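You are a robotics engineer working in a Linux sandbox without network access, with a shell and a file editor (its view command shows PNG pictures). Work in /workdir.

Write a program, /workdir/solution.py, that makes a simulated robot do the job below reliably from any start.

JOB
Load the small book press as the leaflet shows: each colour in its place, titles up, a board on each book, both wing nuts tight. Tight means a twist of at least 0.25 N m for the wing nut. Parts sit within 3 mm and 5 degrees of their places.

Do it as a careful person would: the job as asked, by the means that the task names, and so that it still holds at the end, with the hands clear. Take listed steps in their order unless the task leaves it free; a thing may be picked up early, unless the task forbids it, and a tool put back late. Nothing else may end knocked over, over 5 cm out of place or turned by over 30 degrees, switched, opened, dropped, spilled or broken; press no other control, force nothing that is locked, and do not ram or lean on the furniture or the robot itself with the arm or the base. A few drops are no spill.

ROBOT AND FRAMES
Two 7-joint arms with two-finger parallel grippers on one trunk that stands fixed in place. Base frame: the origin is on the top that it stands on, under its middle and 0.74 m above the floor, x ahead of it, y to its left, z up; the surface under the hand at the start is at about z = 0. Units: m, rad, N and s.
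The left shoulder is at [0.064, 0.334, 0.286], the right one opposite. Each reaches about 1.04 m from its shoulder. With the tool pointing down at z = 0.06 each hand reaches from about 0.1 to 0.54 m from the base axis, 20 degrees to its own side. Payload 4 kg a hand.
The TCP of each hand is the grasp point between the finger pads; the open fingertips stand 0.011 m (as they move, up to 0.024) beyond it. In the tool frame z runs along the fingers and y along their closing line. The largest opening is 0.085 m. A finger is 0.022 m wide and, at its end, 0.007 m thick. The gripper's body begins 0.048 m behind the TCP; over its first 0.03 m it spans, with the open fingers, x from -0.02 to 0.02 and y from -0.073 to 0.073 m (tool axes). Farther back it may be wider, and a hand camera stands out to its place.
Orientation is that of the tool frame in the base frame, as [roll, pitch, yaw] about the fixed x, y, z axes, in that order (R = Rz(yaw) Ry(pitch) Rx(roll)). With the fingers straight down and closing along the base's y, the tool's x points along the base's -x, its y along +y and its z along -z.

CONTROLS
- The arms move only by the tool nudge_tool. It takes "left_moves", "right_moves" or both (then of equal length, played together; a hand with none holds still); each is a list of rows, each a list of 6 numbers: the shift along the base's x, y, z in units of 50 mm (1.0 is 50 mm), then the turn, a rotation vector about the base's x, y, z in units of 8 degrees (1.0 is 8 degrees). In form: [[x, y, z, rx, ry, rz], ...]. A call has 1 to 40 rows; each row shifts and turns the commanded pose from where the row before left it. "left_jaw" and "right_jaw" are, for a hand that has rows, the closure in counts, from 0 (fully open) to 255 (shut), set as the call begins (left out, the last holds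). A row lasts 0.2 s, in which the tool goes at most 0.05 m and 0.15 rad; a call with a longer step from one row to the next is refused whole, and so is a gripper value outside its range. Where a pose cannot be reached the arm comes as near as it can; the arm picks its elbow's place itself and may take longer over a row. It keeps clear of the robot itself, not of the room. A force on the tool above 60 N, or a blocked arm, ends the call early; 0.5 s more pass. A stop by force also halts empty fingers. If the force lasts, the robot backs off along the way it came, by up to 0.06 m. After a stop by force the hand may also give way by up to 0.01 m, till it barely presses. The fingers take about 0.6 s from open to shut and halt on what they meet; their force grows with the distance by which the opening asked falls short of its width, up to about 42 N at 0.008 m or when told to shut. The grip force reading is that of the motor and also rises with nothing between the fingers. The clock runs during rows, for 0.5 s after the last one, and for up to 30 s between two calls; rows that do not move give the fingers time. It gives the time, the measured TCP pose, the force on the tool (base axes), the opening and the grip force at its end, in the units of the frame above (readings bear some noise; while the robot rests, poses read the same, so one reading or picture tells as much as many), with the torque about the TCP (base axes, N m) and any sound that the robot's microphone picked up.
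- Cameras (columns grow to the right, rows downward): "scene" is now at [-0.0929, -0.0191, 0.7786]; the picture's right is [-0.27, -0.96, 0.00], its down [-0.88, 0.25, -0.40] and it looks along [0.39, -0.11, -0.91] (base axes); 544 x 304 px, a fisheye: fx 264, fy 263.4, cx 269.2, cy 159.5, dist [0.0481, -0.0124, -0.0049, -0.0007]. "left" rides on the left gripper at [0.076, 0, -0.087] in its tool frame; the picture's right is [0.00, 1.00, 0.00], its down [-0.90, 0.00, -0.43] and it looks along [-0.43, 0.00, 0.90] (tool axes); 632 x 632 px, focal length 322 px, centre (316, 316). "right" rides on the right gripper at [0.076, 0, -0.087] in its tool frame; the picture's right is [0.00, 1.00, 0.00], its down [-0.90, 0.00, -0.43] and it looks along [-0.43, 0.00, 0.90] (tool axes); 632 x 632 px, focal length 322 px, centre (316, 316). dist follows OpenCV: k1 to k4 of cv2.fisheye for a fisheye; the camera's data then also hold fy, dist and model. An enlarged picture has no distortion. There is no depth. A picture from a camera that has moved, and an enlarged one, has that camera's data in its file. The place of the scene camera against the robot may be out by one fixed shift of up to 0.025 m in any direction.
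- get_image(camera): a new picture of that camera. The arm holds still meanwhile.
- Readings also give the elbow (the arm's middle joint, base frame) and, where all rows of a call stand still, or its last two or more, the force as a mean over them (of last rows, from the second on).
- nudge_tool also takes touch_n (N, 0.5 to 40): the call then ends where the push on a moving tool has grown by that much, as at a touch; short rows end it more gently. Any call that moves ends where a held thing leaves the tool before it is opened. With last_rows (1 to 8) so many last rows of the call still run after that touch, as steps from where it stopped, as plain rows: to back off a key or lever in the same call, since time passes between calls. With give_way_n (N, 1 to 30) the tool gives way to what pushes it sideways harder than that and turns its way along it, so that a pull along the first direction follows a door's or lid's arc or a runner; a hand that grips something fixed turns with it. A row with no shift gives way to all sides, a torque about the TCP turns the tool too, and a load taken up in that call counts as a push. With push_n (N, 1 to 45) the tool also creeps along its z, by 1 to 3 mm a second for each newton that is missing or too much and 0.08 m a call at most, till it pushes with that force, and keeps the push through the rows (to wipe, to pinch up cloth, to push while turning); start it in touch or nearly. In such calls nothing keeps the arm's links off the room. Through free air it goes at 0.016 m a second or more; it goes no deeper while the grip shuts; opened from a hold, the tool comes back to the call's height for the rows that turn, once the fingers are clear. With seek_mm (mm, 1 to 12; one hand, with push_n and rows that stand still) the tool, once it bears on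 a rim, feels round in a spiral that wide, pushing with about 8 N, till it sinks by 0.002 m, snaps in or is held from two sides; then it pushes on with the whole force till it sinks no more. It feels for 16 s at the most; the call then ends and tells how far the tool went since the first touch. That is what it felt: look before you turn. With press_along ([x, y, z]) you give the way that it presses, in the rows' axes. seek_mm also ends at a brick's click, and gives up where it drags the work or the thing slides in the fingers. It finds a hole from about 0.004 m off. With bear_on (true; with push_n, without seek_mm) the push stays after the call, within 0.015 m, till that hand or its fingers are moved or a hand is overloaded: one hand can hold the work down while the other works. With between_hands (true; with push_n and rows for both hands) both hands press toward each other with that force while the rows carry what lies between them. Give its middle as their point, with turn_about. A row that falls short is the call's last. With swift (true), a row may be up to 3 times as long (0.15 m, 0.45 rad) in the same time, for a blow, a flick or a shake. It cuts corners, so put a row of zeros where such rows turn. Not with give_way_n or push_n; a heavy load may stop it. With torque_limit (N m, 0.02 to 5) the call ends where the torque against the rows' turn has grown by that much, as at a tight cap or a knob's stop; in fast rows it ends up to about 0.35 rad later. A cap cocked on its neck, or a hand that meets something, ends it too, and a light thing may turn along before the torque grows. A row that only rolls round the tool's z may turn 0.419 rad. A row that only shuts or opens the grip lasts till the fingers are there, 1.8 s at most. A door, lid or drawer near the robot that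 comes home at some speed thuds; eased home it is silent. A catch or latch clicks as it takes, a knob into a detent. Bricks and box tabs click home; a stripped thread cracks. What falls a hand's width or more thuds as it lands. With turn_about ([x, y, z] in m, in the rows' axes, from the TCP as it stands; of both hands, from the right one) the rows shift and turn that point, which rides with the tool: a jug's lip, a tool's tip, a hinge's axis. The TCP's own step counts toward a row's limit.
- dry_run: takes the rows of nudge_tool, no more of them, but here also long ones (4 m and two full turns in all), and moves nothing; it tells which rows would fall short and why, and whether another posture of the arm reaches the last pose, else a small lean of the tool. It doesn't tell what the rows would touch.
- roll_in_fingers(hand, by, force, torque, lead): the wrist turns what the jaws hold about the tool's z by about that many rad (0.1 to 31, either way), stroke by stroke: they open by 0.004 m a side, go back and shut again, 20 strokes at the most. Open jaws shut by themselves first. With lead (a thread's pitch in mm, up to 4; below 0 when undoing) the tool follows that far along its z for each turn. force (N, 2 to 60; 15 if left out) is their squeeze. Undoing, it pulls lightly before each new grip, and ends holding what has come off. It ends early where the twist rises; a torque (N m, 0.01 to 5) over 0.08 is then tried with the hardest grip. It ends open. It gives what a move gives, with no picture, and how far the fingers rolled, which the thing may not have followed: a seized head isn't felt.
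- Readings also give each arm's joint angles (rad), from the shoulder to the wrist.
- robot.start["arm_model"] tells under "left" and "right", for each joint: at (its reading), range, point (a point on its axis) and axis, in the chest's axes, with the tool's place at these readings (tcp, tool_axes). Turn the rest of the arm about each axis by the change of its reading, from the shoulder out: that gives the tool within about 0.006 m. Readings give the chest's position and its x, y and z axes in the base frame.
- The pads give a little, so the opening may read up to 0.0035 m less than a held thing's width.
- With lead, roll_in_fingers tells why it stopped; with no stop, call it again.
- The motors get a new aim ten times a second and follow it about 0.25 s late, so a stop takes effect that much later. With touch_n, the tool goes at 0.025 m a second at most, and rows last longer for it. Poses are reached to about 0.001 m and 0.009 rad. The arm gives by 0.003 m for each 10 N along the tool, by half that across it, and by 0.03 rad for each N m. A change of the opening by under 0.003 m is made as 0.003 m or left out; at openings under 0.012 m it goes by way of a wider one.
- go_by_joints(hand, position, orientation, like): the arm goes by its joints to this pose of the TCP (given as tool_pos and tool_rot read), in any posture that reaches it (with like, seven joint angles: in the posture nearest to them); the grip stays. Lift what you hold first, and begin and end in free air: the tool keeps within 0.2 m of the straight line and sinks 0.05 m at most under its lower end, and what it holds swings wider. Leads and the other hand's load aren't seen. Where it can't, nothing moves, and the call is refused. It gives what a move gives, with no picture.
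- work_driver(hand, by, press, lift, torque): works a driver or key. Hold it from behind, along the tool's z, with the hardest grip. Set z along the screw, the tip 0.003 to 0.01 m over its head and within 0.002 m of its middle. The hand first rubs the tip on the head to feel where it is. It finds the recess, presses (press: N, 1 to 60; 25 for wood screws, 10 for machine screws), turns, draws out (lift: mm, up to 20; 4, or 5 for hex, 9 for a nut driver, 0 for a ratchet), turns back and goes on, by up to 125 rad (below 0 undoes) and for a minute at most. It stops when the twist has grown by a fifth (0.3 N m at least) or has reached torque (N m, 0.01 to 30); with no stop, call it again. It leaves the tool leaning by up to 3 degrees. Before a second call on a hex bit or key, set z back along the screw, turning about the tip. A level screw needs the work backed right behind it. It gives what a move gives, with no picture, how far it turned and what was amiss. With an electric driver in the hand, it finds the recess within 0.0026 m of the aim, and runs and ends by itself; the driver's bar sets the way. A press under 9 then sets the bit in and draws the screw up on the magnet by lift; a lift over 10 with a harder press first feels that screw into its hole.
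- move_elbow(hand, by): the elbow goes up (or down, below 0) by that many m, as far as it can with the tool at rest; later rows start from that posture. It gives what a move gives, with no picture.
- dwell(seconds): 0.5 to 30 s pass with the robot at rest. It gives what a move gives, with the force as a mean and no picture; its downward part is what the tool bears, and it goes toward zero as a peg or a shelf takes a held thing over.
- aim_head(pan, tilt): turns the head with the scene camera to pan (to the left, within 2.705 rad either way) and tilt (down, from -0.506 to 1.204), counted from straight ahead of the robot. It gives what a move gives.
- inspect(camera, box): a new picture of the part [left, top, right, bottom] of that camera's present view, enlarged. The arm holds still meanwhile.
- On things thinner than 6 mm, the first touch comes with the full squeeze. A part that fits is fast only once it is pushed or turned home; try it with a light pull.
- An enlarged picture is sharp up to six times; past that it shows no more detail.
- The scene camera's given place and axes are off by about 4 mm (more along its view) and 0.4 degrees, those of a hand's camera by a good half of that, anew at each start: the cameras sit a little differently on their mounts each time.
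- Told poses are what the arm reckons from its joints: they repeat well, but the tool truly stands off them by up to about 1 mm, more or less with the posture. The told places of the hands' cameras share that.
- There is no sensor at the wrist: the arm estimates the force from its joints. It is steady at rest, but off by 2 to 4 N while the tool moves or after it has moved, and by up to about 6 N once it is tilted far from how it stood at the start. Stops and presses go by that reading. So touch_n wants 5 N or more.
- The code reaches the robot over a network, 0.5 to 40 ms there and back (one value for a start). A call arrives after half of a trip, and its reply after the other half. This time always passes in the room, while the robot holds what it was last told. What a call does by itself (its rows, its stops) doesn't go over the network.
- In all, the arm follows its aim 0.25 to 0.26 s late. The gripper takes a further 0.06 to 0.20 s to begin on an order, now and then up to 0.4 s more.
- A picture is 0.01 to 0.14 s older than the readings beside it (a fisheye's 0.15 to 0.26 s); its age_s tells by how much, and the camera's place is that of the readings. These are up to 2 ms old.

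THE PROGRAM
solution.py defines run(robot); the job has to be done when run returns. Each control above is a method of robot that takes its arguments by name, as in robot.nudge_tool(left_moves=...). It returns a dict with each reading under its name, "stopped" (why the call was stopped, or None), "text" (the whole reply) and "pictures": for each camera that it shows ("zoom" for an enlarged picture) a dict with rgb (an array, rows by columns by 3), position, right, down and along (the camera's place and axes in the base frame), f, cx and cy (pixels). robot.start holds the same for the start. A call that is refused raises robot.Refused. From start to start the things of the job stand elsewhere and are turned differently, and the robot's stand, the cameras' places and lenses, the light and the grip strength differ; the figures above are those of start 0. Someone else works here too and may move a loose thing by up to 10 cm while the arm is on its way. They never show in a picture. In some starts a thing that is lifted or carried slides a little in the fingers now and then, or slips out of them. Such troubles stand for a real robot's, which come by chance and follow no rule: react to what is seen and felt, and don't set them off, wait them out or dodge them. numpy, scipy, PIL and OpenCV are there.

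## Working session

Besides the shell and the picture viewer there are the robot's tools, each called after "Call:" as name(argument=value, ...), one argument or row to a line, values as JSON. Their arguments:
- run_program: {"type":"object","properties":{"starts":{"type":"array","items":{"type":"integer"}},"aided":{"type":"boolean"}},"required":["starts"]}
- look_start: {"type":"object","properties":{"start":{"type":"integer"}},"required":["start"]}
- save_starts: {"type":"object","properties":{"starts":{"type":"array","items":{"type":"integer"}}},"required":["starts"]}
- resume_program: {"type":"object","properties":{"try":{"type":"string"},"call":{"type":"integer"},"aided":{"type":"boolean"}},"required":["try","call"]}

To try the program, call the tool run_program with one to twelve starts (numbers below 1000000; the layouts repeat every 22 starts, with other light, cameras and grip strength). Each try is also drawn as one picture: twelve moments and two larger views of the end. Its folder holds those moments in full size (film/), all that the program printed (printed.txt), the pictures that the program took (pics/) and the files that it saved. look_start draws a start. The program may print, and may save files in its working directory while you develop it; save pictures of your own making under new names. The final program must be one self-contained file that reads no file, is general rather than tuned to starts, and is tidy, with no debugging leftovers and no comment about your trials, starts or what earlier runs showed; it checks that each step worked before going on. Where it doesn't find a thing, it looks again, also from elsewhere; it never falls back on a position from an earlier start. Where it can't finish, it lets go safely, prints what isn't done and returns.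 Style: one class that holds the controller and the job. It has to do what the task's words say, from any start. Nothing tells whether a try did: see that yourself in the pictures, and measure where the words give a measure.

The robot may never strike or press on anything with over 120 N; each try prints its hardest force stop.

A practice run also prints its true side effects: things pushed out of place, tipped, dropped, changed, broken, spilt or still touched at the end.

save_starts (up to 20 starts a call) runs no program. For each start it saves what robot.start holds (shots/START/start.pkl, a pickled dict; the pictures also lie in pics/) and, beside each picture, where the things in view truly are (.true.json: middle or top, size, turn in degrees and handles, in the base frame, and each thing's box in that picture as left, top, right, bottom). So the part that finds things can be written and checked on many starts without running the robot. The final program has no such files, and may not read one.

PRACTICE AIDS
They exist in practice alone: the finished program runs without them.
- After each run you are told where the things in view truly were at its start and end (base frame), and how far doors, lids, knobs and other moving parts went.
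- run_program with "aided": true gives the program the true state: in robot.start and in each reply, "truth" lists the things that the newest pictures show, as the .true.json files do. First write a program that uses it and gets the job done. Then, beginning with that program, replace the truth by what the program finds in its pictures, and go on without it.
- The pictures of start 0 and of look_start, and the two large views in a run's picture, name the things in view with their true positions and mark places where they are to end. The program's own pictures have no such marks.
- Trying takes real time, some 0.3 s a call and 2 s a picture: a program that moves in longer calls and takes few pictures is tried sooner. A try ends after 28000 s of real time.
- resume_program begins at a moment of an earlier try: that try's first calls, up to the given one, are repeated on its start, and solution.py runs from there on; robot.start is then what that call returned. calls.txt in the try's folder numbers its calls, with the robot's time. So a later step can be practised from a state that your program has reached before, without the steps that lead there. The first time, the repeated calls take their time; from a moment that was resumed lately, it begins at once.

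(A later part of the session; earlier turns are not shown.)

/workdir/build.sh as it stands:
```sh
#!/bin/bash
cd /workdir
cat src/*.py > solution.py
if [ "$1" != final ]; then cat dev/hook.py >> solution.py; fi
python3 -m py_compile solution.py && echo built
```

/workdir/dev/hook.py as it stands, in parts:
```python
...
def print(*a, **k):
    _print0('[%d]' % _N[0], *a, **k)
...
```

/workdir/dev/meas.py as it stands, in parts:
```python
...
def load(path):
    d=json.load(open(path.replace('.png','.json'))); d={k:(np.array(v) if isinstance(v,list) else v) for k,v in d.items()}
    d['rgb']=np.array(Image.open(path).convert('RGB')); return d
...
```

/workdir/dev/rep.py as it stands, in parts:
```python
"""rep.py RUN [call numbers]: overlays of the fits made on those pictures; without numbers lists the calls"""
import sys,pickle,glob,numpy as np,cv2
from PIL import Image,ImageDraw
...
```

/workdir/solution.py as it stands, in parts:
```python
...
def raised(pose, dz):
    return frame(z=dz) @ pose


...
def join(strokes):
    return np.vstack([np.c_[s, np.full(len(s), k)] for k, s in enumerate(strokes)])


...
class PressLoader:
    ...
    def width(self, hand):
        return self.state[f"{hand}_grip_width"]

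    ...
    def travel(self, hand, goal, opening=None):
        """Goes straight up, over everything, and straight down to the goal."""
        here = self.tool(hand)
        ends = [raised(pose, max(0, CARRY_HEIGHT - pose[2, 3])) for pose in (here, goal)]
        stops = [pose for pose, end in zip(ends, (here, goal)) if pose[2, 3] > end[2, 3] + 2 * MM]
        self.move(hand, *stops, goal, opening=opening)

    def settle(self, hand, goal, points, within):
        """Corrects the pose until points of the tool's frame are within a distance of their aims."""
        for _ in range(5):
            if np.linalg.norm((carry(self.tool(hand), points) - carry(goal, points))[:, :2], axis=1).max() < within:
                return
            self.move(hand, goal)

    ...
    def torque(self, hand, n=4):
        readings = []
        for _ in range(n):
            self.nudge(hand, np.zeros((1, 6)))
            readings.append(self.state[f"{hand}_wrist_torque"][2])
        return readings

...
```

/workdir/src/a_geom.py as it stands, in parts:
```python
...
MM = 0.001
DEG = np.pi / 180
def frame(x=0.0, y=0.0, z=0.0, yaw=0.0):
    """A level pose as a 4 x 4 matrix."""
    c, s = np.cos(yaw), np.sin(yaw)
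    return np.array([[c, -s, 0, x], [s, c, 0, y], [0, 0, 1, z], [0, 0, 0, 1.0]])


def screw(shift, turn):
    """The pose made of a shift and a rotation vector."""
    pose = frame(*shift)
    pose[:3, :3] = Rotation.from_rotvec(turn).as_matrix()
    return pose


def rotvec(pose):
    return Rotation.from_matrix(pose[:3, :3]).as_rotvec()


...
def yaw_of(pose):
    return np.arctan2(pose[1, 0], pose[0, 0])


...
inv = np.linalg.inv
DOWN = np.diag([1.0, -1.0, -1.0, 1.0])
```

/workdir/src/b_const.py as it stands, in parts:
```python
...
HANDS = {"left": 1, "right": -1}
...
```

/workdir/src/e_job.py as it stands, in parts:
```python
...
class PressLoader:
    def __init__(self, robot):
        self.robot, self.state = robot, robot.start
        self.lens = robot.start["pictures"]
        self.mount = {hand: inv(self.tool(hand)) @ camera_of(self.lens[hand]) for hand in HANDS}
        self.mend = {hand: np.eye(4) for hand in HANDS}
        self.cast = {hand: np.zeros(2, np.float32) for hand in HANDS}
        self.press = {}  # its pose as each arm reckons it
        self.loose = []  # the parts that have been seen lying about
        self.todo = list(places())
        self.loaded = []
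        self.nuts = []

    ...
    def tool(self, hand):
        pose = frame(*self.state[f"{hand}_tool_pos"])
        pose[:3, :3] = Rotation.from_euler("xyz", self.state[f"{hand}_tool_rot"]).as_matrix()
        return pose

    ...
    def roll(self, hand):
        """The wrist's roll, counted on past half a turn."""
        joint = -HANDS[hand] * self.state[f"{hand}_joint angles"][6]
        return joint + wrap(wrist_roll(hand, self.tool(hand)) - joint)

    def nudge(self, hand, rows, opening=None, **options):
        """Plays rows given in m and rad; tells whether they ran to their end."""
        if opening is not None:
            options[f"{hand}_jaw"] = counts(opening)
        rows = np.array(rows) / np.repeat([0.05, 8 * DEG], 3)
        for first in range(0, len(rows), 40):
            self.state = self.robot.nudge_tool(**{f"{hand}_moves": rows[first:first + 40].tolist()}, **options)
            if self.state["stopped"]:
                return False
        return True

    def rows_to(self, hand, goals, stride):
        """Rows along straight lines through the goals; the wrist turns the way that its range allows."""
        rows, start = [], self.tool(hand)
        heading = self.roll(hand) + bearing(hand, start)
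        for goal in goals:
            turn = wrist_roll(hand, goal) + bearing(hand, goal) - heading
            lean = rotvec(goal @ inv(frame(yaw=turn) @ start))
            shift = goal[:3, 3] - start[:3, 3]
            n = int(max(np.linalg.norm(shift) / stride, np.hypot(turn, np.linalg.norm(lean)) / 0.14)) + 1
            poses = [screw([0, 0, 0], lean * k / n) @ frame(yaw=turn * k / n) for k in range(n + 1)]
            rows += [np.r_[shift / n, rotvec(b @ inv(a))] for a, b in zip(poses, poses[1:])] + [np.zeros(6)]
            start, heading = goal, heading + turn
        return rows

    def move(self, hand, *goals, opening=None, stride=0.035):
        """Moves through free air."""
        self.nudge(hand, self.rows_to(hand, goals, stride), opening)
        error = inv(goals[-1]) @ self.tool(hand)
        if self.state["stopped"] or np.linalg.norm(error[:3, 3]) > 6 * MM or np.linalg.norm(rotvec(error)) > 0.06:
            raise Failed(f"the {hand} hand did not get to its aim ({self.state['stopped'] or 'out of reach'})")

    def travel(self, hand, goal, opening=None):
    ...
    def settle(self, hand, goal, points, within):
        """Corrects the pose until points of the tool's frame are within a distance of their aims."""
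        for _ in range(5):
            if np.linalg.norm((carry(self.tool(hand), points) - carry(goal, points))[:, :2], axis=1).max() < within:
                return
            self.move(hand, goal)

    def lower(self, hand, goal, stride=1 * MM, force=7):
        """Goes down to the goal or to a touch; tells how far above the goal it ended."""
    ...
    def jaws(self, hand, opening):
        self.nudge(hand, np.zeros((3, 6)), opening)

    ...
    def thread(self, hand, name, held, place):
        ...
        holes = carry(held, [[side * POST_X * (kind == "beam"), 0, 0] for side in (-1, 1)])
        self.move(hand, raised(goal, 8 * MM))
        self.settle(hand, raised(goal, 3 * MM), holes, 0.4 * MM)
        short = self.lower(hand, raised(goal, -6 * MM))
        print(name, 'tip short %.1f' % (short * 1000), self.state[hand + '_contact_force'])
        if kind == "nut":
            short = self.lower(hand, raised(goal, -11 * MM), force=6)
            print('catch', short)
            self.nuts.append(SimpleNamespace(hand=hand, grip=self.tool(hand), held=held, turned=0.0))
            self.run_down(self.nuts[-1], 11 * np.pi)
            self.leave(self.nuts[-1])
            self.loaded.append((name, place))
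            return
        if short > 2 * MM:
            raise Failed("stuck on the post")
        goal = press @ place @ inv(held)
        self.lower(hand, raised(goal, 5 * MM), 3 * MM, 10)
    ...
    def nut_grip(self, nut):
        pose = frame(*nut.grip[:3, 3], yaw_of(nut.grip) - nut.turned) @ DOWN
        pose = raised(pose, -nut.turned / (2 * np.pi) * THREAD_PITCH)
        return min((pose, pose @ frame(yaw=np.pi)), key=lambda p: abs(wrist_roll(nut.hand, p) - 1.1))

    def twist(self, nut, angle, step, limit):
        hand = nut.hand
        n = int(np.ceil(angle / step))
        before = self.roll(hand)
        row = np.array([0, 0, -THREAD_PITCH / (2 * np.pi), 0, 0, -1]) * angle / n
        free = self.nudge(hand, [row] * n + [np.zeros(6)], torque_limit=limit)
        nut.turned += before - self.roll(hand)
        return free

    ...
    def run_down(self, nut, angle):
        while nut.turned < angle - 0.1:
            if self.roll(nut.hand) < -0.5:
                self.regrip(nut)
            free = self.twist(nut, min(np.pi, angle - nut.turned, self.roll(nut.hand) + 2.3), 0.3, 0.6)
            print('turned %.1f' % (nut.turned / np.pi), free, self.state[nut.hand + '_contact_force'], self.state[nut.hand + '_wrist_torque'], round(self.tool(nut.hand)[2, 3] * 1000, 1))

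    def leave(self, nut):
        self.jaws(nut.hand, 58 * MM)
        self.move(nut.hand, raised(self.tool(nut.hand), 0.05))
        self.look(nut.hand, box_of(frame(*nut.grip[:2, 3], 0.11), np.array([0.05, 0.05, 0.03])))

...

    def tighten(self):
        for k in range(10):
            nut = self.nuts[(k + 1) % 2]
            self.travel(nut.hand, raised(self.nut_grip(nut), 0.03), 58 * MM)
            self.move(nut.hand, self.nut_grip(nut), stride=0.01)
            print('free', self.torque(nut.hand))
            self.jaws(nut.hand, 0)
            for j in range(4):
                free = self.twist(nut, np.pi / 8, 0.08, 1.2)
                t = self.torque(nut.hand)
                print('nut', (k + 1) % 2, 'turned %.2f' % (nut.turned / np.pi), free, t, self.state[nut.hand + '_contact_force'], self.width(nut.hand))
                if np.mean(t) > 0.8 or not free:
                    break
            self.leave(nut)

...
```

```bash
cd /workdir && cat dev/exp2.py; cat runs/015_start8/printed.txt | cut -c1-200 | tail -50; ls runs/015_start8
```

```text
def run(robot):
    x=X(robot); h='left'
    x.nudge(h,np.zeros((2,6))); x.rep('start')
    done=False
    for k in range(7):
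        ok=x.nudge(h,[[0,0,-0.0000625/2,0,0,-np.pi/20]]*20+[[0]*6]*2,0.0,torque_limit=0.45); x.rep('cw')
        if not ok: break
        x.nudge(h,np.zeros((3,6)),0.058)
        x.nudge(h,[[0,0,0,0,0,np.pi/8]]*8+[[0]*6])
        x.nudge(h,np.zeros((3,6)),0.0); x.rep('  shut')
    x.robot.inspect(camera='left',box=[236,300,396,460])
    for k in range(25):
        x.nudge(h,[[0,0,0,0,0,-0.035]]*2+[[0]*6]*2); x.rep('step')
        if k%8==7: x.robot.inspect(camera='left',box=[236,300,396,460]); x.truth()
        if abs(x.state['left_wrist_torque'][2])>2.5: break
[190] board short 2.3 err [-0.4 -0.2 -0.4] -0.1 sup 0.90 1.00
[205] beam tip short -0.2 [-0.1, -0.9, -0.4]
[207] beam seat short 3.5 [0.8, -1.1, -0.1]
[219] collar tip short -0.9 [0.4, -1.6, 0.2]
[221] collar seat short 1.5 [-0.9, 0.2, 5.0]
[232] collar tip short 0.9 [-0.7, -2.6, 2.6]
[234] collar seat short 1.8 [0.3, -0.4, 4.0]
[250] nut tip short -0.2 [-0.9, -1.4, 2.6]
[251] catch 0.0048307741349173094
[255] turned 1.0 True [-0.9, -1.2, 0.7] [0.22, -0.19, 0.23] 152.3
[259] turned 2.0 True [-0.9, -0.2, -0.4] [0.07, -0.26, 0.18] 154.0
[263] turned 3.0 True [-0.8, -0.6, 2.9] [0.05, -0.11, 0.27] 150.7
[267] turned 4.0 True [-3.4, 1.2, 3.7] [0.15, -0.14, 0.18] 149.6
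[271] turned 5.0 True [-2.3, 2.4, 1.7] [0.29, -0.2, 0.12] 150.8
[275] turned 6.0 True [-0.7, -1.2, 1.4] [0.17, -0.11, 0.32] 149.9
[279] turned 7.0 True [-5.0, 1.4, 4.2] [0.19, -0.22, 0.26] 148.4
[283] turned 8.0 True [-2.4, 7.0, 3.5] [0.4, -0.14, 0.14] 147.3
[287] turned 9.0 True [-2.4, 10.4, 1.5] [0.16, -0.04, 0.19] 147.5
[291] turned 10.0 True [-2.2, 10.3, 2.9] [0.1, -0.32, 0.27] 146.7
[295] turned 11.0 True [2.4, 8.7, 3.2] [0.58, -0.33, 0.29] 145.9
[297] the left hand did not get to its aim (out of reach)
[311] nut tip short 11.3 [0.4, -1.2, 2.1]
[312] catch 0.016269134395506785
[316] turned 1.0 True [-1.6, 1.2, 3.8] [0.34, -0.01, 0.26] 163.5
[320] turned 2.0 True [0.2, 2.4, 3.5] [0.15, -0.11, 0.26] 161.9
[324] turned 3.0 True [-2.1, 0.9, 4.8] [0.54, -0.31, 0.25] 161.1
[328] turned 4.0 True [-0.8, 2.0, 2.9] [0.03, -0.34, 0.28] 159.5
[332] turned 5.0 True [-0.1, 1.4, 4.0] [0.14, -0.24, 0.46] 161.0
[336]   #336 stopped: stopped in row 5 (left hand): the torque grew by the amount asked; the commanded pose is now the measured one
[336] turned 5.3 False [0.2, -2.0, 0.8] [0.22, -0.1, 0.79] 160.2
[337]   #337 stopped: stopped in row 2 (left hand): the torque grew by the amount asked; the commanded pose is now the measured one
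[337] turned 5.3 False [0.6, 3.5, 8.1] [0.33, 0.0, 0.15] 163.7
[338] turned 6.3 True [-0.5, -1.6, 8.6] [0.1, -0.36, 0.23] 163.6
[342]   #342 stopped: stopped in row 2 (left hand): the torque grew by the amount asked; the commanded pose is now the measured one
[342] turned 6.3 False [1.0, 11.9, 5.8] [0.39, -0.26, 0.37] 154.9
[343] turned 7.3 True [-1.2, -3.0, 3.7] [-0.09, -0.18, 0.27] 156.2
[347]   #347 stopped: stopped in row 12 (left hand): the held thing left the tool; the commanded pose is now the measured one
[347] turned 8.3 False [-2.0, -1.5, 1.0] [0.07, -0.01, 0.15] 156.5
[351] turned 9.3 True [-2.2, -3.1, 3.4] [0.08, -0.33, 0.22] 158.3
[355] turned 10.3 True [-2.0, -1.2, 1.6] [0.05, 0.13, 0.24] 156.6
[359] turned 11.0 True [-0.2, 1.6, 2.3] [0.15, -0.32, 0.26] 156.1
[364]   #364 stopped: stopped in row 11 (right hand): the force on the tool passed its limit at 67 N (the readings are from after the stop); the commanded pose is now the measured one
[364] the right hand did not get to its aim (stopped in row 11 (right hand): the force on the tool passed its limit at 67 N (the readings are from after the stop); the commanded pose is now the measur
[370]   #370 stopped: stopped in row 11 (right hand): the force on the tool passed its limit at 91 N (the readings are from after the stop); the commanded pose is now the measured one
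[370] the right hand did not get to its aim (stopped in row 11 (right hand): the force on the tool passed its limit at 91 N (the readings are from after the stop); the commanded pose is now the measur
[376]   #376 stopped: stopped in row 11 (right hand): the force on the tool passed its limit at 79 N (the readings are from after the stop); the commanded pose is now the measured one
[376] the right hand did not get to its aim (stopped in row 11 (right hand): the force on the tool passed its limit at 79 N (the readings are from after the stop); the commanded pose is now the measur
[381] no way to grip the nut
[385] no way to grip the nut
calls 385 cpu 11
calls.txt
film
film.png
log.pkl
pics
printed.txt
solution.py
```

```bash
cd /workdir && python3 - <<'EOF'
import re
s=open('src/e_job.py').read()
s=s.replace("""        self.press = {}  # its pose""","""        self.aim = {hand: self.tool(hand) for hand in HANDS}  # the commanded poses
        self.press = {}  # its pose""")
s=s.replace("""        rows = np.array(rows) / np.repeat([0.05, 8 * DEG], 3)
        for first in range(0, len(rows), 40):
            self.state = self.robot.nudge_tool(**{f"{hand}_moves": rows[first:first + 40].tolist()}, **options)
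            if self.state["stopped"]:
                return False
        return True
""","""        for row in np.array(rows, float):
            self.aim[hand] = screw(self.aim[hand][:3, 3] + row[:3], row[3:]) @ screw([0, 0, 0], rotvec(self.aim[hand]))
        rows = np.array(rows) / np.repeat([0.05, 8 * DEG], 3)
        for first in range(0, len(rows), 40):
            self.state = self.robot.nudge_tool(**{f"{hand}_moves": rows[first:first + 40].tolist()}, **options)
            if self.state["stopped"]:
                self.aim[hand] = self.tool(hand)
                return False
        return True
""")
s=s.replace("rows, start = [], self.tool(hand)","rows, start = [], self.aim[hand]")
s=s.replace("""or np.linalg.norm(rotvec(error)) > 0.06:
""","""or np.linalg.norm(rotvec(error)) > 0.06:
            self.aim[hand] = self.tool(hand)
""")
s=s.replace("""                return
            self.move(hand, goal)
""","""                return
            self.aim[hand] = self.tool(hand)
            self.move(hand, goal)
""")
s=s.replace("self.roll(nut.hand) + 2.3), 0.3, 0.6)","self.roll(nut.hand) + 2.3), np.pi / 20, 0.6)")
s=s.replace("self.nuts.append(SimpleNamespace(hand=hand, grip=self.tool(hand), held=held, turned=0.0))","self.nuts.append(SimpleNamespace(hand=hand, grip=frame(*goal[:2, 3], self.tool(hand)[2, 3], yaw_of(self.tool(hand))) @ DOWN, held=held, turned=0.0))")
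s=s.replace("""            print('turned %.1f' % (nut.turned / np.pi), free,""","""            print('t%.1f' % (nut.turned / np.pi), free,""")
s=s.replace("""    def tighten(self):
""","""    def tighten(self):
        return
""")
open('src/e_job.py','w').write(s)
EOF
./build.sh
```

```text
built
```

Call:
run_program(
  starts=[8],
  aided=true,
)

```text
start 8: the program ran to its end; ended at 780 s after 389 calls; force stops 1, the hardest at 67 N; side effects: none; picture: runs/016_start8/film.png
truly, at the start (base frame, m): small book press middle [0.364, -0.134, 0.066], turned -92.0 degrees; miniature book middle [0.37, 0.17, 0.011], turned -88.0 degrees; pressing board middle [0.272, -0.328, 0.009], turned -92.0 degrees; miniature book middle [0.272, 0.252, 0.011], turned -93.0 degrees; pressing board middle [0.272, -0.41, 0.009], turned -89.0 degrees; miniature book middle [0.272, 0.088, 0.011], turned -89.0 degrees; pressing board middle [0.272, -0.492, 0.009], turned -87.0 degrees; miniature book middle [0.37, 0.088, 0.011], turned -88.0 degrees; pressing board middle [0.37, -0.328, 0.009], turned -92.0 degrees; miniature book middle [0.272, 0.17, 0.011], turned -93.0 degrees; pressing board middle [0.37, -0.41, 0.009], turned -89.0 degrees; miniature book middle [0.37, 0.252, 0.011], turned -89.0 degrees; pressing board middle [0.37, -0.492, 0.009], turned -87.0 degrees; press beam middle [0.453, -0.41, 0.013], turned -90.0 degrees; steel collar middle [0.45, 0.195, 0.009], turned -90.0 degrees; steel collar middle [0.45, 0.145, 0.009], turned -90.0 degrees
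truly, at the end (base frame, m): small book press middle [0.357, -0.131, 0.066], turned -89.0 degrees; miniature book middle [0.357, -0.093, 0.029], turned -88.0 degrees; pressing board middle [0.36, -0.172, 0.086], turned -89.0 degrees; miniature book middle [0.359, -0.174, 0.029], turned -89.0 degrees; pressing board middle [0.358, -0.092, 0.064], turned -88.0 degrees; miniature book middle [0.359, -0.092, 0.052], turned -87.0 degrees; pressing board middle [0.359, -0.173, 0.063], turned -89.0 degrees; miniature book middle [0.361, -0.174, 0.052], turned -90.0 degrees; pressing board middle [0.357, -0.092, 0.089], turned -87.0 degrees; miniature book middle [0.357, -0.092, 0.075], turned -88.0 degrees; pressing board middle [0.358, -0.092, 0.04], turned -88.0 degrees; miniature book middle [0.359, -0.174, 0.075], turned -89.0 degrees; pressing board middle [0.358, -0.174, 0.04], turned -89.0 degrees; press beam middle [0.356, -0.131, 0.107], turned 91.0 degrees; steel collar middle [0.276, -0.226, 0.005], turned 46.0 degrees; steel collar middle [0.355, -0.029, 0.109], turned -122.0 degrees
.08, -0.09, 0.28] 154.5
[332] t4.0 True [0.0, -1.3, 0.3] [0.11, -0.06, 0.27] 154.4
[336] t5.0 True [-0.2, -0.7, 1.4] [0.13, -0.25, 0.27] 154.7
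[340] t6.0 True [0.2, -0.3, 2.1] [-0.02, -0.14, 0.24] 155.3
[344]   #344 stopped: stopped in row 20 (left hand): the torque grew by the amount asked; the commanded pose is now the measured one
[344] t6.9 False [0.7, -1.3, 2.3] [0.22, 0.11, 0.71] 154.5
[345]   #345 stopped: stopped in row 3 (left hand): the torque grew by the amount asked; the commanded pose is now the measured one
[345] t6.9 False [0.7, -2.5, 1.0] [-0.09, -0.31, 0.79] 154.4
[346]   #346 stopped: stopped in row 2 (left hand): the torque grew by the amount asked; the commanded pose is now the measured one
[346] t6.9 False [-0.1, -4.3, 0.8] [0.34, -0.41, 0.94] 154.3
[350]   #350 stopped: stopped in row 2 (left hand): the torque grew by the amount asked; the commanded pose is now the measured one
[350] t6.9 False [-0.2, -1.1, 1.3] [0.07, -0.28, 1.05] 150.2
[351]   #351 stopped: stopped in row 2 (left hand): the torque grew by the amount asked; the commanded pose is now the measured one
[351] t6.9 False [-0.6, 0.4, 2.3] [-0.09, -0.38, 1.06] 150.1
[352]   #352 stopped: stopped in row 2 (left hand): the torque grew by the amount asked; the commanded pose is now the measured one
[352] t6.9 False [-2.5, 1.7, 3.0] [0.15, -0.11, 0.91] 149.7
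[353]   #353 stopped: stopped in row 2 (left hand): the torque grew by the amount asked; the commanded pose is now the measured one
[353] t7.0 False [-5.4, 4.8, 5.0] [0.11, -0.44, 0.64] 149.8
[354]   #354 stopped: stopped in row 8 (left hand): the held thing left the tool; the commanded pose is now the measured one
[354] t7.3 False [-0.3, 0.9, 1.3] [0.17, -0.1, 0.2] 151.1
[355] t8.4 True [3.2, -0.1, 0.0] [0.07, -0.13, 0.28] 151.6
[359] t9.4 True [2.1, -3.6, 10.6] [0.12, -0.48, 0.08] 157.6
[363] t10.3 True [3.6, -5.4, 9.3] [0.02, -0.28, 0.18] 158.0
[367] t11.0 True [3.7, -17.8, 0.7] [-0.32, -0.33, 0.47] 153.2
[372]   #372 stopped: stopped in row 12 (right hand): the force on the tool passed its limit at 67 N (the readings are from after the stop); the commanded pose is now the measured one
[372] the right hand did not get to its aim (stopped in row 12 (right hand): the force on the tool passed its limit at 67 N (the readings are from after the stop); the commanded pose is now the measured one)
[377] no way to grip the nut
[381] no way to grip the nut
[385] no way to grip the nut
[389] no way to grip the nut
calls 389 cpu 12
```

```bash
cd /workdir && cat runs/016_start8/printed.txt | cut -c1-170 | sed -n 1,48p
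```

```text
[24] board:0.86 black:0.82 board:0.80 yellow:0.74 board:0.72 blue:0.71 green:0.69 board:0.69 red:0.68 purple:0.67 beam:0.67 board:0.66 board:0.62 nut:0.56 nut:0.54 board:
[40] red short 3.4 err [ 0.6 -0.2  0.5] -0.1 sup 0.89 1.00
[54] blue short 3.1 err [0.7 0.2 0.5] 0.1 sup 0.80 0.87
[69] board short 2.6 err [-0.1  0.5  0.6] -0.6 sup 0.91 0.65
[82] board short 2.5 err [-0.   0.6 -0. ] 0.0 sup 0.87 0.65
[97] green short 2.7 err [0.3 1.3 0.2] 0.4 sup 0.78 0.98
[111] yellow short 2.8 err [0.4 2.7 0.6] -0.8 sup 0.96 1.00
[125] board short 2.5 err [ 0.4 -1.   0.5] 0.0 sup 0.95 1.00
[138] board short 2.3 err [-0.6 -0.6 -0.1] 0.1 sup 0.96 0.89
[153] purple short 2.6 err [ 0.3  0.4 -0. ] -0.2 sup 0.92 0.96
[166] black short 2.9 err [0.8 0.1 0.4] 0.2 sup 0.95 0.91
[182] board short 2.7 err [-0.  -1.3 -0. ] 0.2 sup 0.89 1.00
[196] board short 2.2 err [-0.  -1.3 -0.3] -0.4 sup 0.97 1.00
[211] beam tip short -0.1 [0.9, 0.2, -1.3]
[213] beam seat short 2.4 [-0.5, -0.8, 4.4]
[226] collar tip short -0.2 [-0.9, -0.9, 1.5]
[228] collar seat short 1.8 [0.0, -1.0, 3.2]
[239] collar tip short 0.2 [0.9, -0.9, 1.0]
[241] collar seat short 1.9 [0.1, -1.1, 4.2]
[253] nut tip short -0.4 [0.4, -2.1, 0.8]
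[254] catch 0.00462251624169871
[258] t1.0 True [-2.8, -3.4, 1.0] [0.03, -0.42, 0.21] 152.0
[262] t2.0 True [-0.6, -2.9, 0.4] [0.01, -0.09, 0.19] 152.2
[266] t3.0 True [0.2, -1.1, -0.2] [-0.07, -0.13, 0.26] 152.5
[270] t4.0 True [-1.1, -3.4, 0.7] [0.07, -0.28, 0.18] 152.0
[274] t5.0 True [-0.6, -4.1, 0.9] [0.22, -0.05, 0.2] 151.8
[278] t6.0 True [-1.5, -4.4, 0.5] [0.16, -0.13, 0.24] 152.1
[282] t7.0 True [-2.0, -4.3, 1.2] [0.14, -0.25, 0.25] 152.0
[286] t8.0 True [-1.7, -1.4, 1.5] [0.18, -0.45, 0.2] 151.9
[290] t9.0 True [-0.7, -1.3, 0.7] [0.13, -0.28, 0.24] 151.9
[294] t10.0 True [-0.7, -2.9, 0.8] [0.23, -0.36, 0.23] 152.1
[296] the left hand did not get to its aim (out of reach)
[315] nut tip short 2.9 [-0.5, -1.5, 3.2]
[316] catch 0.00798715257476873
[320] t1.0 True [0.5, -3.2, 1.8] [0.36, 0.01, 0.28] 154.6
[324] t2.0 True [0.8, 0.0, 0.9] [-0.05, -0.15, 0.15] 154.5
[328] t3.0 True [-0.1, -1.4, 0.1] [0.08, -0.09, 0.28] 154.5
[332] t4.0 True [0.0, -1.3, 0.3] [0.11, -0.06, 0.27] 154.4
[336] t5.0 True [-0.2, -0.7, 1.4] [0.13, -0.25, 0.27] 154.7
[340] t6.0 True [0.2, -0.3, 2.1] [-0.02, -0.14, 0.24] 155.3
[344]   #344 stopped: stopped in row 20 (left hand): the torque grew by the amount asked; the commanded pose is now the measured one
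[344] t6.9 False [0.7, -1.3, 2.3] [0.22, 0.11, 0.71] 154.5
[345]   #345 stopped: stopped in row 3 (left hand): the torque grew by the amount asked; the commanded pose is now the measured one
[345] t6.9 False [0.7, -2.5, 1.0] [-0.09, -0.31, 0.79] 154.4
[346]   #346 stopped: stopped in row 2 (left hand): the torque grew by the amount asked; the commanded pose is now the measured one
[346] t6.9 False [-0.1, -4.3, 0.8] [0.34, -0.41, 0.94] 154.3
[350]   #350 stopped: stopped in row 2 (left hand): the torque grew by the amount asked; the commanded pose is now the measured one
[350] t6.9 False [-0.2, -1.1, 1.3] [0.07, -0.28, 1.05] 150.2
```

View /workdir/runs/016_start8/film.png

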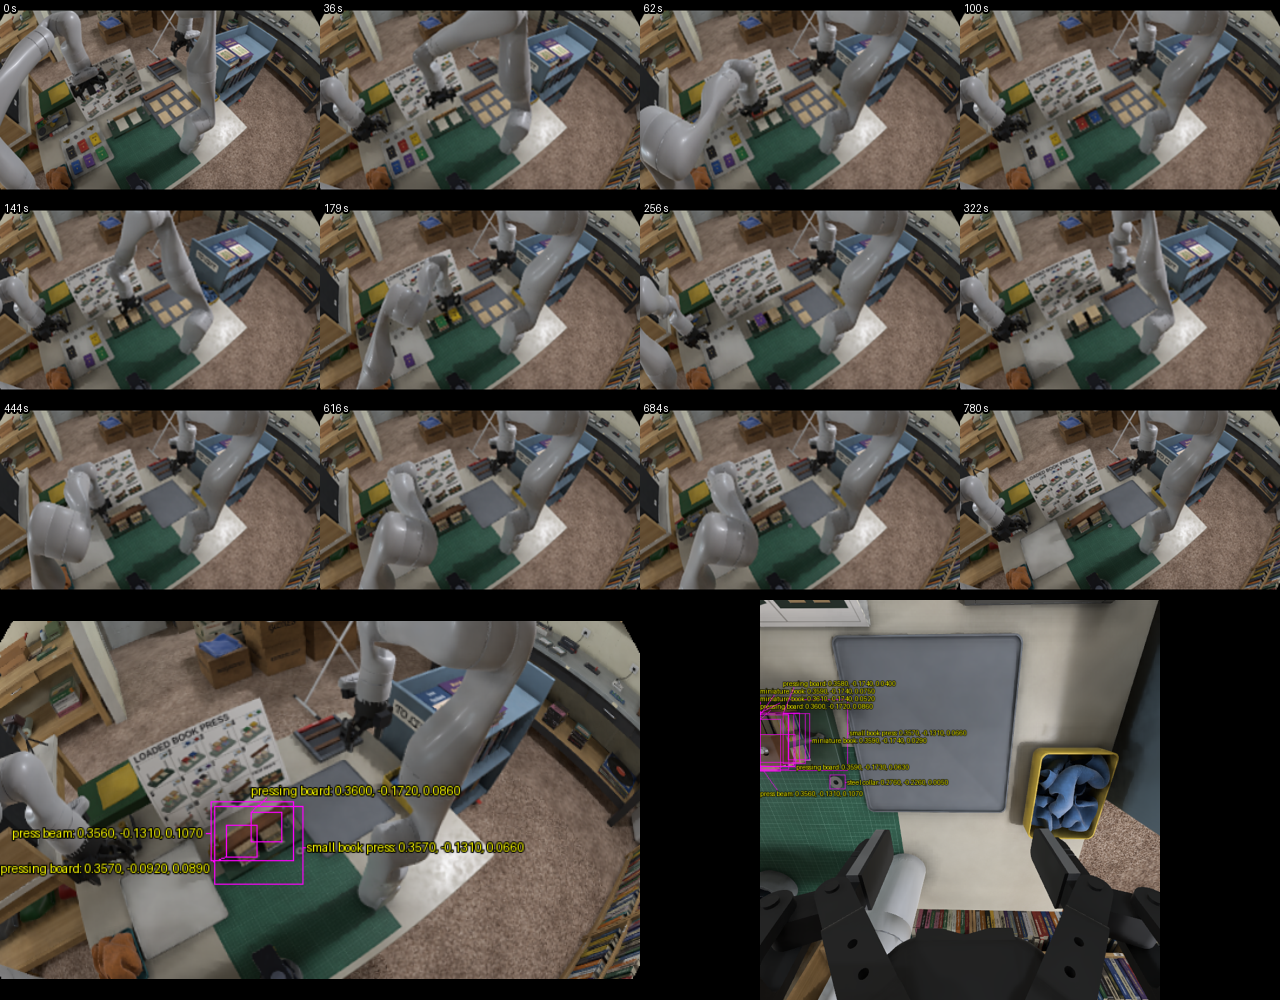

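```bash
cd /workdir && sed -i 's/^import sys,pickle,glob,numpy as np,cv2/import sys,pickle,glob,numpy as np,cv2\nnp.set_printoptions(suppress=True,precision=1)/' dev/rep.py && python3 dev/rep.py 016_start8 l 252 272 | cut -c1-220;  python3 dev/rep.py 016_start8 l 292 297 | cut -c1-220; python3 - <<'EOF'
import pickle
D=pickle.load(open('/workdir/runs/016_start8/log.pkl','rb'))
for e in D['log']:
    if e[0] in (258,296): print(e[3]['text'][:1500])
EOF
```

```text
252 l 2 d [ 0.9  1.1 -5.3] [-0.1  0.3 -0. ] {} -> [367.4 -32.2 162.4] [179.8   0.8 -92.5] w20.9 F [0.4, -0.1, 1.6] T [-0.1, -0.13, 0.18] 
253 l 11 d [ 0.  0. -9.] [-0.  0.  0.] {'touch_n': 7} -> [367.2 -32.4 152.4] [179.8   0.8 -92.5] w20.9 F [0.4, -2.1, 0.8] T [0.23, -0.06, 0.26] 
254 l 6 d [ 0.  0. -5.] [-0.  0.  0.] {'touch_n': 6} -> [367.2 -32.4 152.4] [179.8   0.8 -92.4] w20.9 F [0.4, -1.5, 2.2] T [0.2, -0.02, 0.24] stopped in row 5 (left hand): the force on the tool changed by as much as was 
255 l 3 d [0. 0. 0.] [0. 0. 0.] {'left_jaw': 81} -> [367.2 -32.4 152.4] [179.8   0.8 -92.4] w58.1 F [0.5, -1.5, 1.8] T [0.24, -0.05, 0.23] 
256 l 24 d [-0.   0.2  0. ] [  1.1  -1.1 180. ] {} -> [366.8 -31.7 152.8] [179.7  -0.2  87.6] w58.1 F [0.8, -2.3, 0.0] T [0.26, 0.1, 0.23] 
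257 l 3 d [0. 0. 0.] [0. 0. 0.] {'left_jaw': 255} -> [366.9 -31.8 152.8] [179.7  -0.2  87.6] w20.9 F [1.0, -2.6, -0.1] T [0.27, 0.13, 0.24] 
258 l 21 d [ 0.   0.  -0.6] [   0.    0. -180.] {'torque_limit': 0.6} -> [367.2 -32.5 152. ] [-179.9   -0.4  -92.7] w20.9 F [-2.8, -3.4, 1.0] T [0.03, -0.42, 0.21] 
259 l 3 d [0. 0. 0.] [0. 0. 0.] {'left_jaw': 81} -> [367.5 -31.6 153. ] [-179.9   -0.3  -92.7] w58.1 F [-0.3, -1.2, 1.1] T [0.08, -0.17, 0.19] 
260 l 24 d [-0.  0. -0.] [  0.   -0.  179.4] {} -> [367.4 -31.9 152.9] [179.8   0.   86.9] w58.1 F [-1.3, -1.4, 0.8] T [0.08, -0.51, 0.23] 
261 l 3 d [0. 0. 0.] [0. 0. 0.] {'left_jaw': 255} -> [367.  -31.8 152.8] [179.9   0.   86.9] w20.9 F [-1.8, -0.6, 0.5] T [0.06, -0.11, 0.23] 
262 l 21 d [ 0.   0.  -0.6] [   0.    0. -180.] {'torque_limit': 0.6} -> [367.1 -32.2 152.2] [-180.    -0.4  -93.1] w20.9 F [-0.6, -2.9, 0.4] T [0.01, -0.09, 0.19] 
263 l 3 d [0. 0. 0.] [0. 0. 0.] {'left_jaw': 81} -> [367.4 -31.8 152.4] [-180.    -0.4  -93.1] w58.1 F [-1.6, -1.7, 0.3] T [0.1, -0.32, 0.25] 
264 l 24 d [-0.  0. -0.] [ -0.   -0.  179.8] {} -> [367.2 -32.  153.1] [179.9  -0.2  86.8] w58.1 F [-0.2, -1.0, 0.5] T [0.14, -0.2, 0.27] 
265 l 3 d [0. 0. 0.] [0. 0. 0.] {'left_jaw': 255} -> [367.2 -32.  153. ] [179.9  -0.2  86.8] w20.9 F [-0.2, -0.6, 0.7] T [0.05, -0.17, 0.33] 
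266 l 21 d [ 0.   0.  -0.6] [   0.    0. -180.] {'torque_limit': 0.6} -> [367.3 -32.1 152.5] [-180.    -0.2  -93.4] w20.9 F [0.2, -1.1, -0.2] T [-0.07, -0.13, 0.26] 
267 l 3 d [0. 0. 0.] [0. 0. 0.] {'left_jaw': 81} -> [367.3 -32.  152.5] [-180.    -0.2  -93.4] w58.1 F [0.3, -0.8, -0.2] T [-0.08, -0.13, 0.28] 
268 l 24 d [-0.  0. -0.] [  0.   -0.  179.6] {} -> [367.4 -31.9 152.3] [179.9   0.1  86.4] w58.1 F [1.8, -1.0, 1.2] T [0.15, 0.13, 0.14] 
269 l 3 d [0. 0. 0.] [0. 0. 0.] {'left_jaw': 255} -> [367.2 -31.9 152.6] [179.7  -0.1  86.5] w20.9 F [-2.1, -2.5, 0.1] T [0.26, -0.15, 0.15] 
270 l 21 d [ 0.   0.  -0.6] [   0.    0. -180.] {'torque_limit': 0.6} -> [367.3 -32.3 152. ] [180.   -0.3 -93.8] w20.9 F [-1.1, -3.4, 0.7] T [0.07, -0.28, 0.18] 
271 l 3 d [0. 0. 0.] [0. 0. 0.] {'left_jaw': 81} -> [367.6 -31.4 152.8] [180.   -0.3 -93.8] w58.1 F [-0.7, -2.0, 1.1] T [0.21, -0.22, 0.16] 
272 l 24 d [-0.  0. -0.] [  0.   -0.  179.4] {} -> [367.2 -31.8 152.2] [180.   -0.2  85.9] w58.1 F [0.2, -0.4, 1.0] T [-0.03, -0.17, 0.22] 
292 l 24 d [-0.  0. -0.] [  0.    0.  179.8] {} -> [367.1 -31.4 152.3] [179.9   0.   83.9] w58.1 F [-0.5, -0.8, 1.1] T [0.03, -0.26, 0.22] 
293 l 3 d [0. 0. 0.] [0. 0. 0.] {'left_jaw': 255} -> [367.1 -31.7 152.6] [179.8   0.   83.9] w20.9 F [-0.6, -0.9, 0.6] T [-0.02, -0.24, 0.32] 
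294 l 21 d [ 0.   0.  -0.6] [   0.    0. -180.] {'torque_limit': 0.6} -> [367.2 -32.2 152.1] [-179.9   -0.2  -96.1] w20.9 F [-0.7, -2.9, 0.8] T [0.23, -0.36, 0.23] 
295 l 3 d [0. 0. 0.] [0. 0. 0.] {'left_jaw': 81} -> [367.7 -31.3 152.6] [-179.9   -0.2  -96.1] w58.1 F [0.1, -2.0, 1.7] T [0.23, -0.16, 0.09] 
296 l 24 d [-0.  0. -0.] [  0.    0.  179.9] {} -> [367.4 -32.  152.5] [179.8  -0.1  84.1] w58.1 F [-1.0, -1.3, 0.5] T [0.16, -0.36, 0.24] 
297 l 3 d [0. 0. 0.] [0. 0. 0.] {'left_jaw': 51} -> [367.4 -31.9 152.5] [179.8  -0.1  84. ] w68.0 F [-0.9, -1.1, 0.7] T [0.12, -0.36, 0.24] 
clock: 436.0
left_tool_pos: [0.3672, -0.0325, 0.152]
left_tool_rot: [-3.14, -0.007, -1.618]
left_contact_force: [-2.8, -3.4, 1.0]
left_wrist_torque: [0.03, -0.42, 0.21]
left_grip_width: 0.0209
left_grip_force: 20.4
left_joint angles: [1.012, 0.548, 0.225, 1.656, -0.148, 0.948, 0.885]
left_elbow: [0.1809, 0.1461, 0.6441]
right_tool_pos: [0.3305, -0.4638, 0.2705]
right_tool_rot: [-3.138, 0.0, -0.002]
right_contact_force: [1.6, -0.3, -1.8]
right_wrist_torque: [-0.07, 0.22, 0.08]
right_grip_width: 0.0851
right_grip_force: 0.1
right_joint angles: [-0.337, 0.031, 0.134, 1.953, -0.009, 1.159, 0.473]
right_elbow: [0.0709, -0.3399, 0.706]
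left joints allow a turn about the tool's z of: [3.316, -4.712]
chest position: [-0.0, 0.0002, 0.2857]
chest axes: [[1.0, 0.0, 0.0], [0.0, 1.0, 0.0], [0.0, 0.0, 1.0]]
head pan, tilt: [-0.585, 0.983]
clock: 566.6
left_tool_pos: [0.3674, -0.032, 0.1525]
left_tool_rot: [3.138, -0.002, 1.468]
left_contact_force: [-1.0, -1.3, 0.5]
left_wrist_torque: [0.16, -0.36, 0.24]
left_grip_width: 0.0581
left_grip_force: 0.0
left_joint angles: [1.485, 0.73, 1.035, 1.67, -0.679, 1.141, -1.733]
left_elbow: [0.0929, 0.0469, 0.5962]
right_tool_pos: [0.3305, -0.4638, 0.2705]
right_tool_rot: [-3.138, 0.0, -0.002]
right_contact_force: [1.5, -0.4, -1.9]
right_wrist_torque: [-0.06, 0.21, 0.1]
right_grip_width: 0.0851
right_grip_force: 0.0
right_joint angles: [-0.337, 0.031, 0.134, 1.953, -0.009, 1.159, 0.473]
right_elbow: [0.0709, -0.3399, 0.706]
left joints allow a turn about the tool's z of: [6.283, -1.745]
chest position: [-0.0, 0.0002, 0.2857]
chest axes: [[1.0, 0.0, 0.0], [0.0, 1.0, 0.0], [0.0, 0.0, 1.0]]
head pan, tilt: [-0.585, 0.983]
```

```bash
cd /workdir && python3 - <<'EOF'
s=open('src/e_job.py').read()
s=s.replace("""        error = inv(goals[-1]) @ self.tool(hand)
        if self.state["stopped"] or np.linalg.norm(error[:3, 3]) > 6 * MM or np.linalg.norm(rotvec(error)) > 0.06:
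            self.aim[hand] = self.tool(hand)
""","""        self.aim[hand] = self.tool(hand)
        error = inv(goals[-1]) @ self.tool(hand)
        if self.state["stopped"] or np.linalg.norm(error[:3, 3]) > 6 * MM or np.linalg.norm(rotvec(error)) > 0.06:
""")
s=s.replace("""                return
            self.aim[hand] = self.tool(hand)
            self.move(hand, goal)
""","""                return
            self.move(hand, goal)
""")
a=s.index("    def twist(self"); b=s.index("    def leave(self")
s=s[:a]+'''    def spin(self, hand, angle, step, **options):
        """Rolls the tool about its own axis, clockwise from above."""
        n = int(np.ceil(abs(angle) / step))
        row = np.r_[np.zeros(3), self.aim[hand][:3, 2] * angle / n]
        return self.nudge(hand, [row] * n + [np.zeros(6)], **options)

    def twist(self, nut, angle, step, limit):
        before = self.roll(nut.hand)
        free = self.spin(nut.hand, angle, step, torque_limit=limit)
        nut.turned += before - self.roll(nut.hand)
        return free

    def regrip(self, nut):
        self.jaws(nut.hand, 58 * MM)
        self.nudge(nut.hand, [[0, 0, self.nut_grip(nut)[2, 3] - self.aim[nut.hand][2, 3], 0, 0, 0]])
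        self.spin(nut.hand, -np.pi, 0.4)
        self.jaws(nut.hand, 0)

    def run_down(self, nut, angle):
        while nut.turned < angle - 0.1:
            if self.roll(nut.hand) < -0.5:
                self.regrip(nut)
            free = self.twist(nut, min(np.pi, angle - nut.turned, self.roll(nut.hand) + 2.3), 0.2, 0.6)
            print('t%.1f' % (nut.turned / np.pi), free, self.state[nut.hand + '_contact_force'], self.state[nut.hand + '_wrist_torque'][2], np.round(self.tool(nut.hand)[:3, 3] * 1000, 1))
            if not free: break

'''+s[b:]
open('src/e_job.py','w').write(s)
EOF
./build.sh
```

```text
built
```

Call:
run_program(
  starts=[8],
  aided=true,
)

```text
start 8: the program ran to its end; ended at 746 s after 399 calls; force stops 0; side effects: none; picture: runs/017_start8/film.png
truly, at the start (base frame, m): small book press middle [0.364, -0.134, 0.066], turned -92.0 degrees; miniature book middle [0.37, 0.17, 0.011], turned -88.0 degrees; pressing board middle [0.272, -0.328, 0.009], turned -92.0 degrees; miniature book middle [0.272, 0.252, 0.011], turned -93.0 degrees; pressing board middle [0.272, -0.41, 0.009], turned -89.0 degrees; miniature book middle [0.272, 0.088, 0.011], turned -89.0 degrees; pressing board middle [0.272, -0.492, 0.009], turned -87.0 degrees; miniature book middle [0.37, 0.088, 0.011], turned -88.0 degrees; pressing board middle [0.37, -0.328, 0.009], turned -92.0 degrees; miniature book middle [0.272, 0.17, 0.011], turned -93.0 degrees; pressing board middle [0.37, -0.41, 0.009], turned -89.0 degrees; miniature book middle [0.37, 0.252, 0.011], turned -89.0 degrees; pressing board middle [0.37, -0.492, 0.009], turned -87.0 degrees; press beam middle [0.453, -0.41, 0.013], turned -90.0 degrees; steel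 collar middle [0.45, 0.195, 0.009], turned -90.0 degrees; steel collar middle [0.45, 0.145, 0.009], turned -90.0 degrees
truly, at the end (base frame, m): small book press middle [0.364, -0.134, 0.066], turned -92.0 degrees; miniature book middle [0.366, -0.093, 0.029], turned -92.0 degrees; pressing board middle [0.363, -0.176, 0.086], turned -92.0 degrees; miniature book middle [0.364, -0.177, 0.029], turned -92.0 degrees; pressing board middle [0.368, -0.091, 0.063], turned -92.0 degrees; miniature book middle [0.367, -0.092, 0.052], turned -92.0 degrees; pressing board middle [0.367, -0.091, 0.086], turned -92.0 degrees; miniature book middle [0.365, -0.178, 0.052], turned -91.0 degrees; pressing board middle [0.364, -0.175, 0.063], turned -92.0 degrees; miniature book middle [0.367, -0.093, 0.075], turned -92.0 degrees; pressing board middle [0.366, -0.091, 0.04], turned -92.0 degrees; miniature book middle [0.362, -0.177, 0.075], turned -92.0 degrees; pressing board middle [0.363, -0.177, 0.04], turned -92.0 degrees; press beam middle [0.364, -0.135, 0.1], turned 88.0 degrees; steel collar middle [0.36, -0.236, 0.114], turned -122.0 degrees; wing nut middle [0.36, -0.236, 0.13], turned 105.0 degrees
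et something on the way to the yellow
[118] yellow short 2.4 err [1.9 2.2 0.5] 1.2 sup 0.94 0.98
[133] board short 3.2 err [ 1.1 -1.3  0.3] 0.1 sup 0.87 1.00
[139]   #139 stopped: stopped in row 4 (right hand): the held thing left the tool; the commanded pose is now the measured one
[139] the right hand did not get to its aim (stopped in row 4 (right hand): the held thing left the tool; the commanded pose is now the measured one)
[158] board short 2.5 err [ 0.7 -1.  -0. ] -0.2 sup 0.91 0.96
[173] purple short 2.5 err [0.9 0.9 0.1] -0.1 sup 0.91 1.00
[187] black short 2.9 err [ 1.1 -0.4  0.3] 0.2 sup 0.98 0.93
[202] board short 2.1 err [ 0.9 -1.7  0.2] -0.2 sup 0.94 0.99
[217] board short 1.9 err [-0.  -0.5 -0.4] 0.0 sup 0.89 0.99
[227] beam tip short 0.5 [-0.4, -1.6, -0.5]
[229] beam seat short 3.2 [-0.5, 0.2, 0.6]
[243] collar tip short 0.2 [0.2, -1.3, 1.0]
[245] collar seat short 1.4 [0.2, -1.1, 3.9]
[258] collar tip short -0.1 [0.4, -1.4, 1.6]
[260] collar seat short 1.8 [-0.7, -2.7, 4.1]
[271] nut tip short -0.1 [-1.3, -0.4, -0.4]
[272] catch 0.004891208882976061
[277] t1.0 True [-1.5, -1.5, 0.7] 0.11 [367.  -32.4 152.6]
[282] t2.0 True [0.7, -1.8, 1.5] 0.22 [367.4 -32.3 152.1]
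[287] t3.0 True [-0.4, -1.0, -0.2] 0.19 [367.3 -32.  151.4]
[292] t4.0 True [0.5, -1.5, 1.7] 0.19 [367.3 -31.8 151. ]
[297] t5.0 True [0.6, -1.9, 1.8] 0.07 [367.3 -32.1 150.3]
[302] t6.0 True [-0.6, -1.5, 1.5] 0.14 [367.3 -31.6 149.7]
[307] t7.0 True [0.3, -2.1, 1.6] 0.26 [367.3 -32.4 149. ]
[312] t8.0 True [0.2, -0.5, 1.8] 0.21 [367.4 -32.6 148.4]
[317] t9.0 True [-1.7, -2.8, 0.9] 0.24 [367.4 -32.6 147.6]
[322] t10.0 True [0.3, -1.9, 1.9] 0.16 [367.2 -32.2 147.1]
[327] t11.0 True [1.2, -1.2, 0.7] 0.03 [367.3 -32.3 146.6]
[339] nut tip short -0.5 [0.2, -0.9, 1.2]
[340] catch 0.0038838170358108937
[345] t1.0 True [-2.6, 2.2, 1.6] 0.17 [ 360.1 -235.4  150.8]
[350] t2.0 True [-2.0, -0.5, -0.1] 0.27 [ 360.  -235.8  150.3]
[355] t3.0 True [-2.3, 1.8, 1.0] 0.15 [ 360.2 -236.   149.7]
[360] t4.0 True [-2.7, 0.6, 2.6] 0.16 [ 360.4 -235.9  149.1]
[365] t5.0 True [-3.2, -2.1, 1.4] 0.27 [ 360.1 -237.   148.5]
[370] t6.0 True [-2.5, -1.1, 1.3] 0.07 [ 360.3 -235.7  148.2]
[375] t7.0 True [-3.6, 0.7, 2.4] 0.19 [ 360.  -235.7  147.8]
[380] t8.0 True [-3.2, 0.8, 2.2] 0.25 [ 360.3 -235.8  147.2]
[385] t9.0 True [-4.4, 1.0, -0.1] 0.1 [ 360.3 -235.7  145.9]
[390] t10.0 True [-3.4, 0.7, 2.2] 0.24 [ 360.5 -235.7  145.5]
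[395] t11.0 True [-1.7, -1.1, 0.7] 0.26 [ 360.4 -235.6  144.9]
calls 399 cpu 14
```

```bash
cd /workdir && cat > dev/mkres.py <<'EOF'
"""mkres.py RUN CALL [exp.py]: solution.py that resumes from the snapshot taken at that call"""
import sys,pickle,glob,base64,zlib,os
run=glob.glob('/workdir/runs/'+sys.argv[1]+'*')[0]
D=pickle.load(open(run+'/log.pkl','rb'))
if len(sys.argv)<3:
    print([(k[1],v) for k,v in D['snap'].items() if isinstance(k,tuple)]); sys.exit()
n=int(sys.argv[2])
src=''.join(open(f).read() for f in sorted(glob.glob('/workdir/src/*.py')))+open('/workdir/dev/hook.py').read()
src+='\nimport base64 as _b, zlib as _z\n_S=%r\n'%base64.b64encode(zlib.compress(D['snap'][n])).decode()
src+='''
def _restore(robot):
    x=PressLoader.__new__(PressLoader); x.robot,x.state=robot,robot.start
    vars(x).update(_pickle.loads(_z.decompress(_b.b64decode(_S)))); _N[0]=%d
    return x
def _run0(robot):
    _restore(robot).work()
'''%n
if len(sys.argv)>3: src+=open(sys.argv[3]).read()
open('/workdir/solution.py','w').write(src)
EOF
python3 dev/mkres.py 017; cat > dev/exp3.py <<'EOF'
def _run0(robot):
    s=_restore(robot)
    def tq(h,n=6):
        t=s.torque(h,n); return '%.2f+-%.2f'%(np.mean(t),np.std(t))
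    def truth():
        r=s.robot.get_image(camera='left'); th=r['truth']; th=th['things'] if isinstance(th,dict) else th
        print('   ',[(t['name'][:9],t['centre'],t['yaw'],t['tilt'],{k:v for k,v in t.items() if k not in ('name','centre','yaw','tilt','size','box','handles')}) for t in th if 'nut' in t['name'] or 'book press' in t['name'] or 'beam' in t['name']])
    for k in range(8):
        nut=s.nuts[(k+1)%2]; h=nut.hand
        s.travel(h,raised(s.nut_grip(nut),0.03),58*MM)
        s.move(h,s.nut_grip(nut),stride=0.01)
        s.settle(h,s.nut_grip(nut),np.zeros((1,3)),0.4*MM)
        out=['nut %d free %s'%((k+1)%2,tq(h))]
        s.jaws(h,0)
        for j in range(4):
            free=s.twist(nut,np.pi/8,0.08,1.5)
            t=tq(h); out.append('%.2f:%s%s w%.1f'%(nut.turned/np.pi,t,'' if free else '!',s.width(h)*1000))
            if float(t.split('+')[0])>0.9 or not free: break
        print(' | '.join(out), s.state[h+'_contact_force'])
        s.jaws(h,58*MM)
        s.move(h,raised(s.aim[h],0.05))
        truth()
EOF
python3 dev/mkres.py 017 398 dev/exp3.py
```

```text
[(24, 'take'), (38, 'take'), (52, 'take'), (67, 'take'), (80, 'take'), (95, 'take'), (104, 'take'), (118, 'take'), (133, 'take'), (144, 'take'), (158, 'take'), (173, 'take'), (187, 'take'), (202, 'take'), (217, 'take'), (231, 'take'), (247, 'take'), (262, 'take'), (330, 'take'), (398, 'tighten')]
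```

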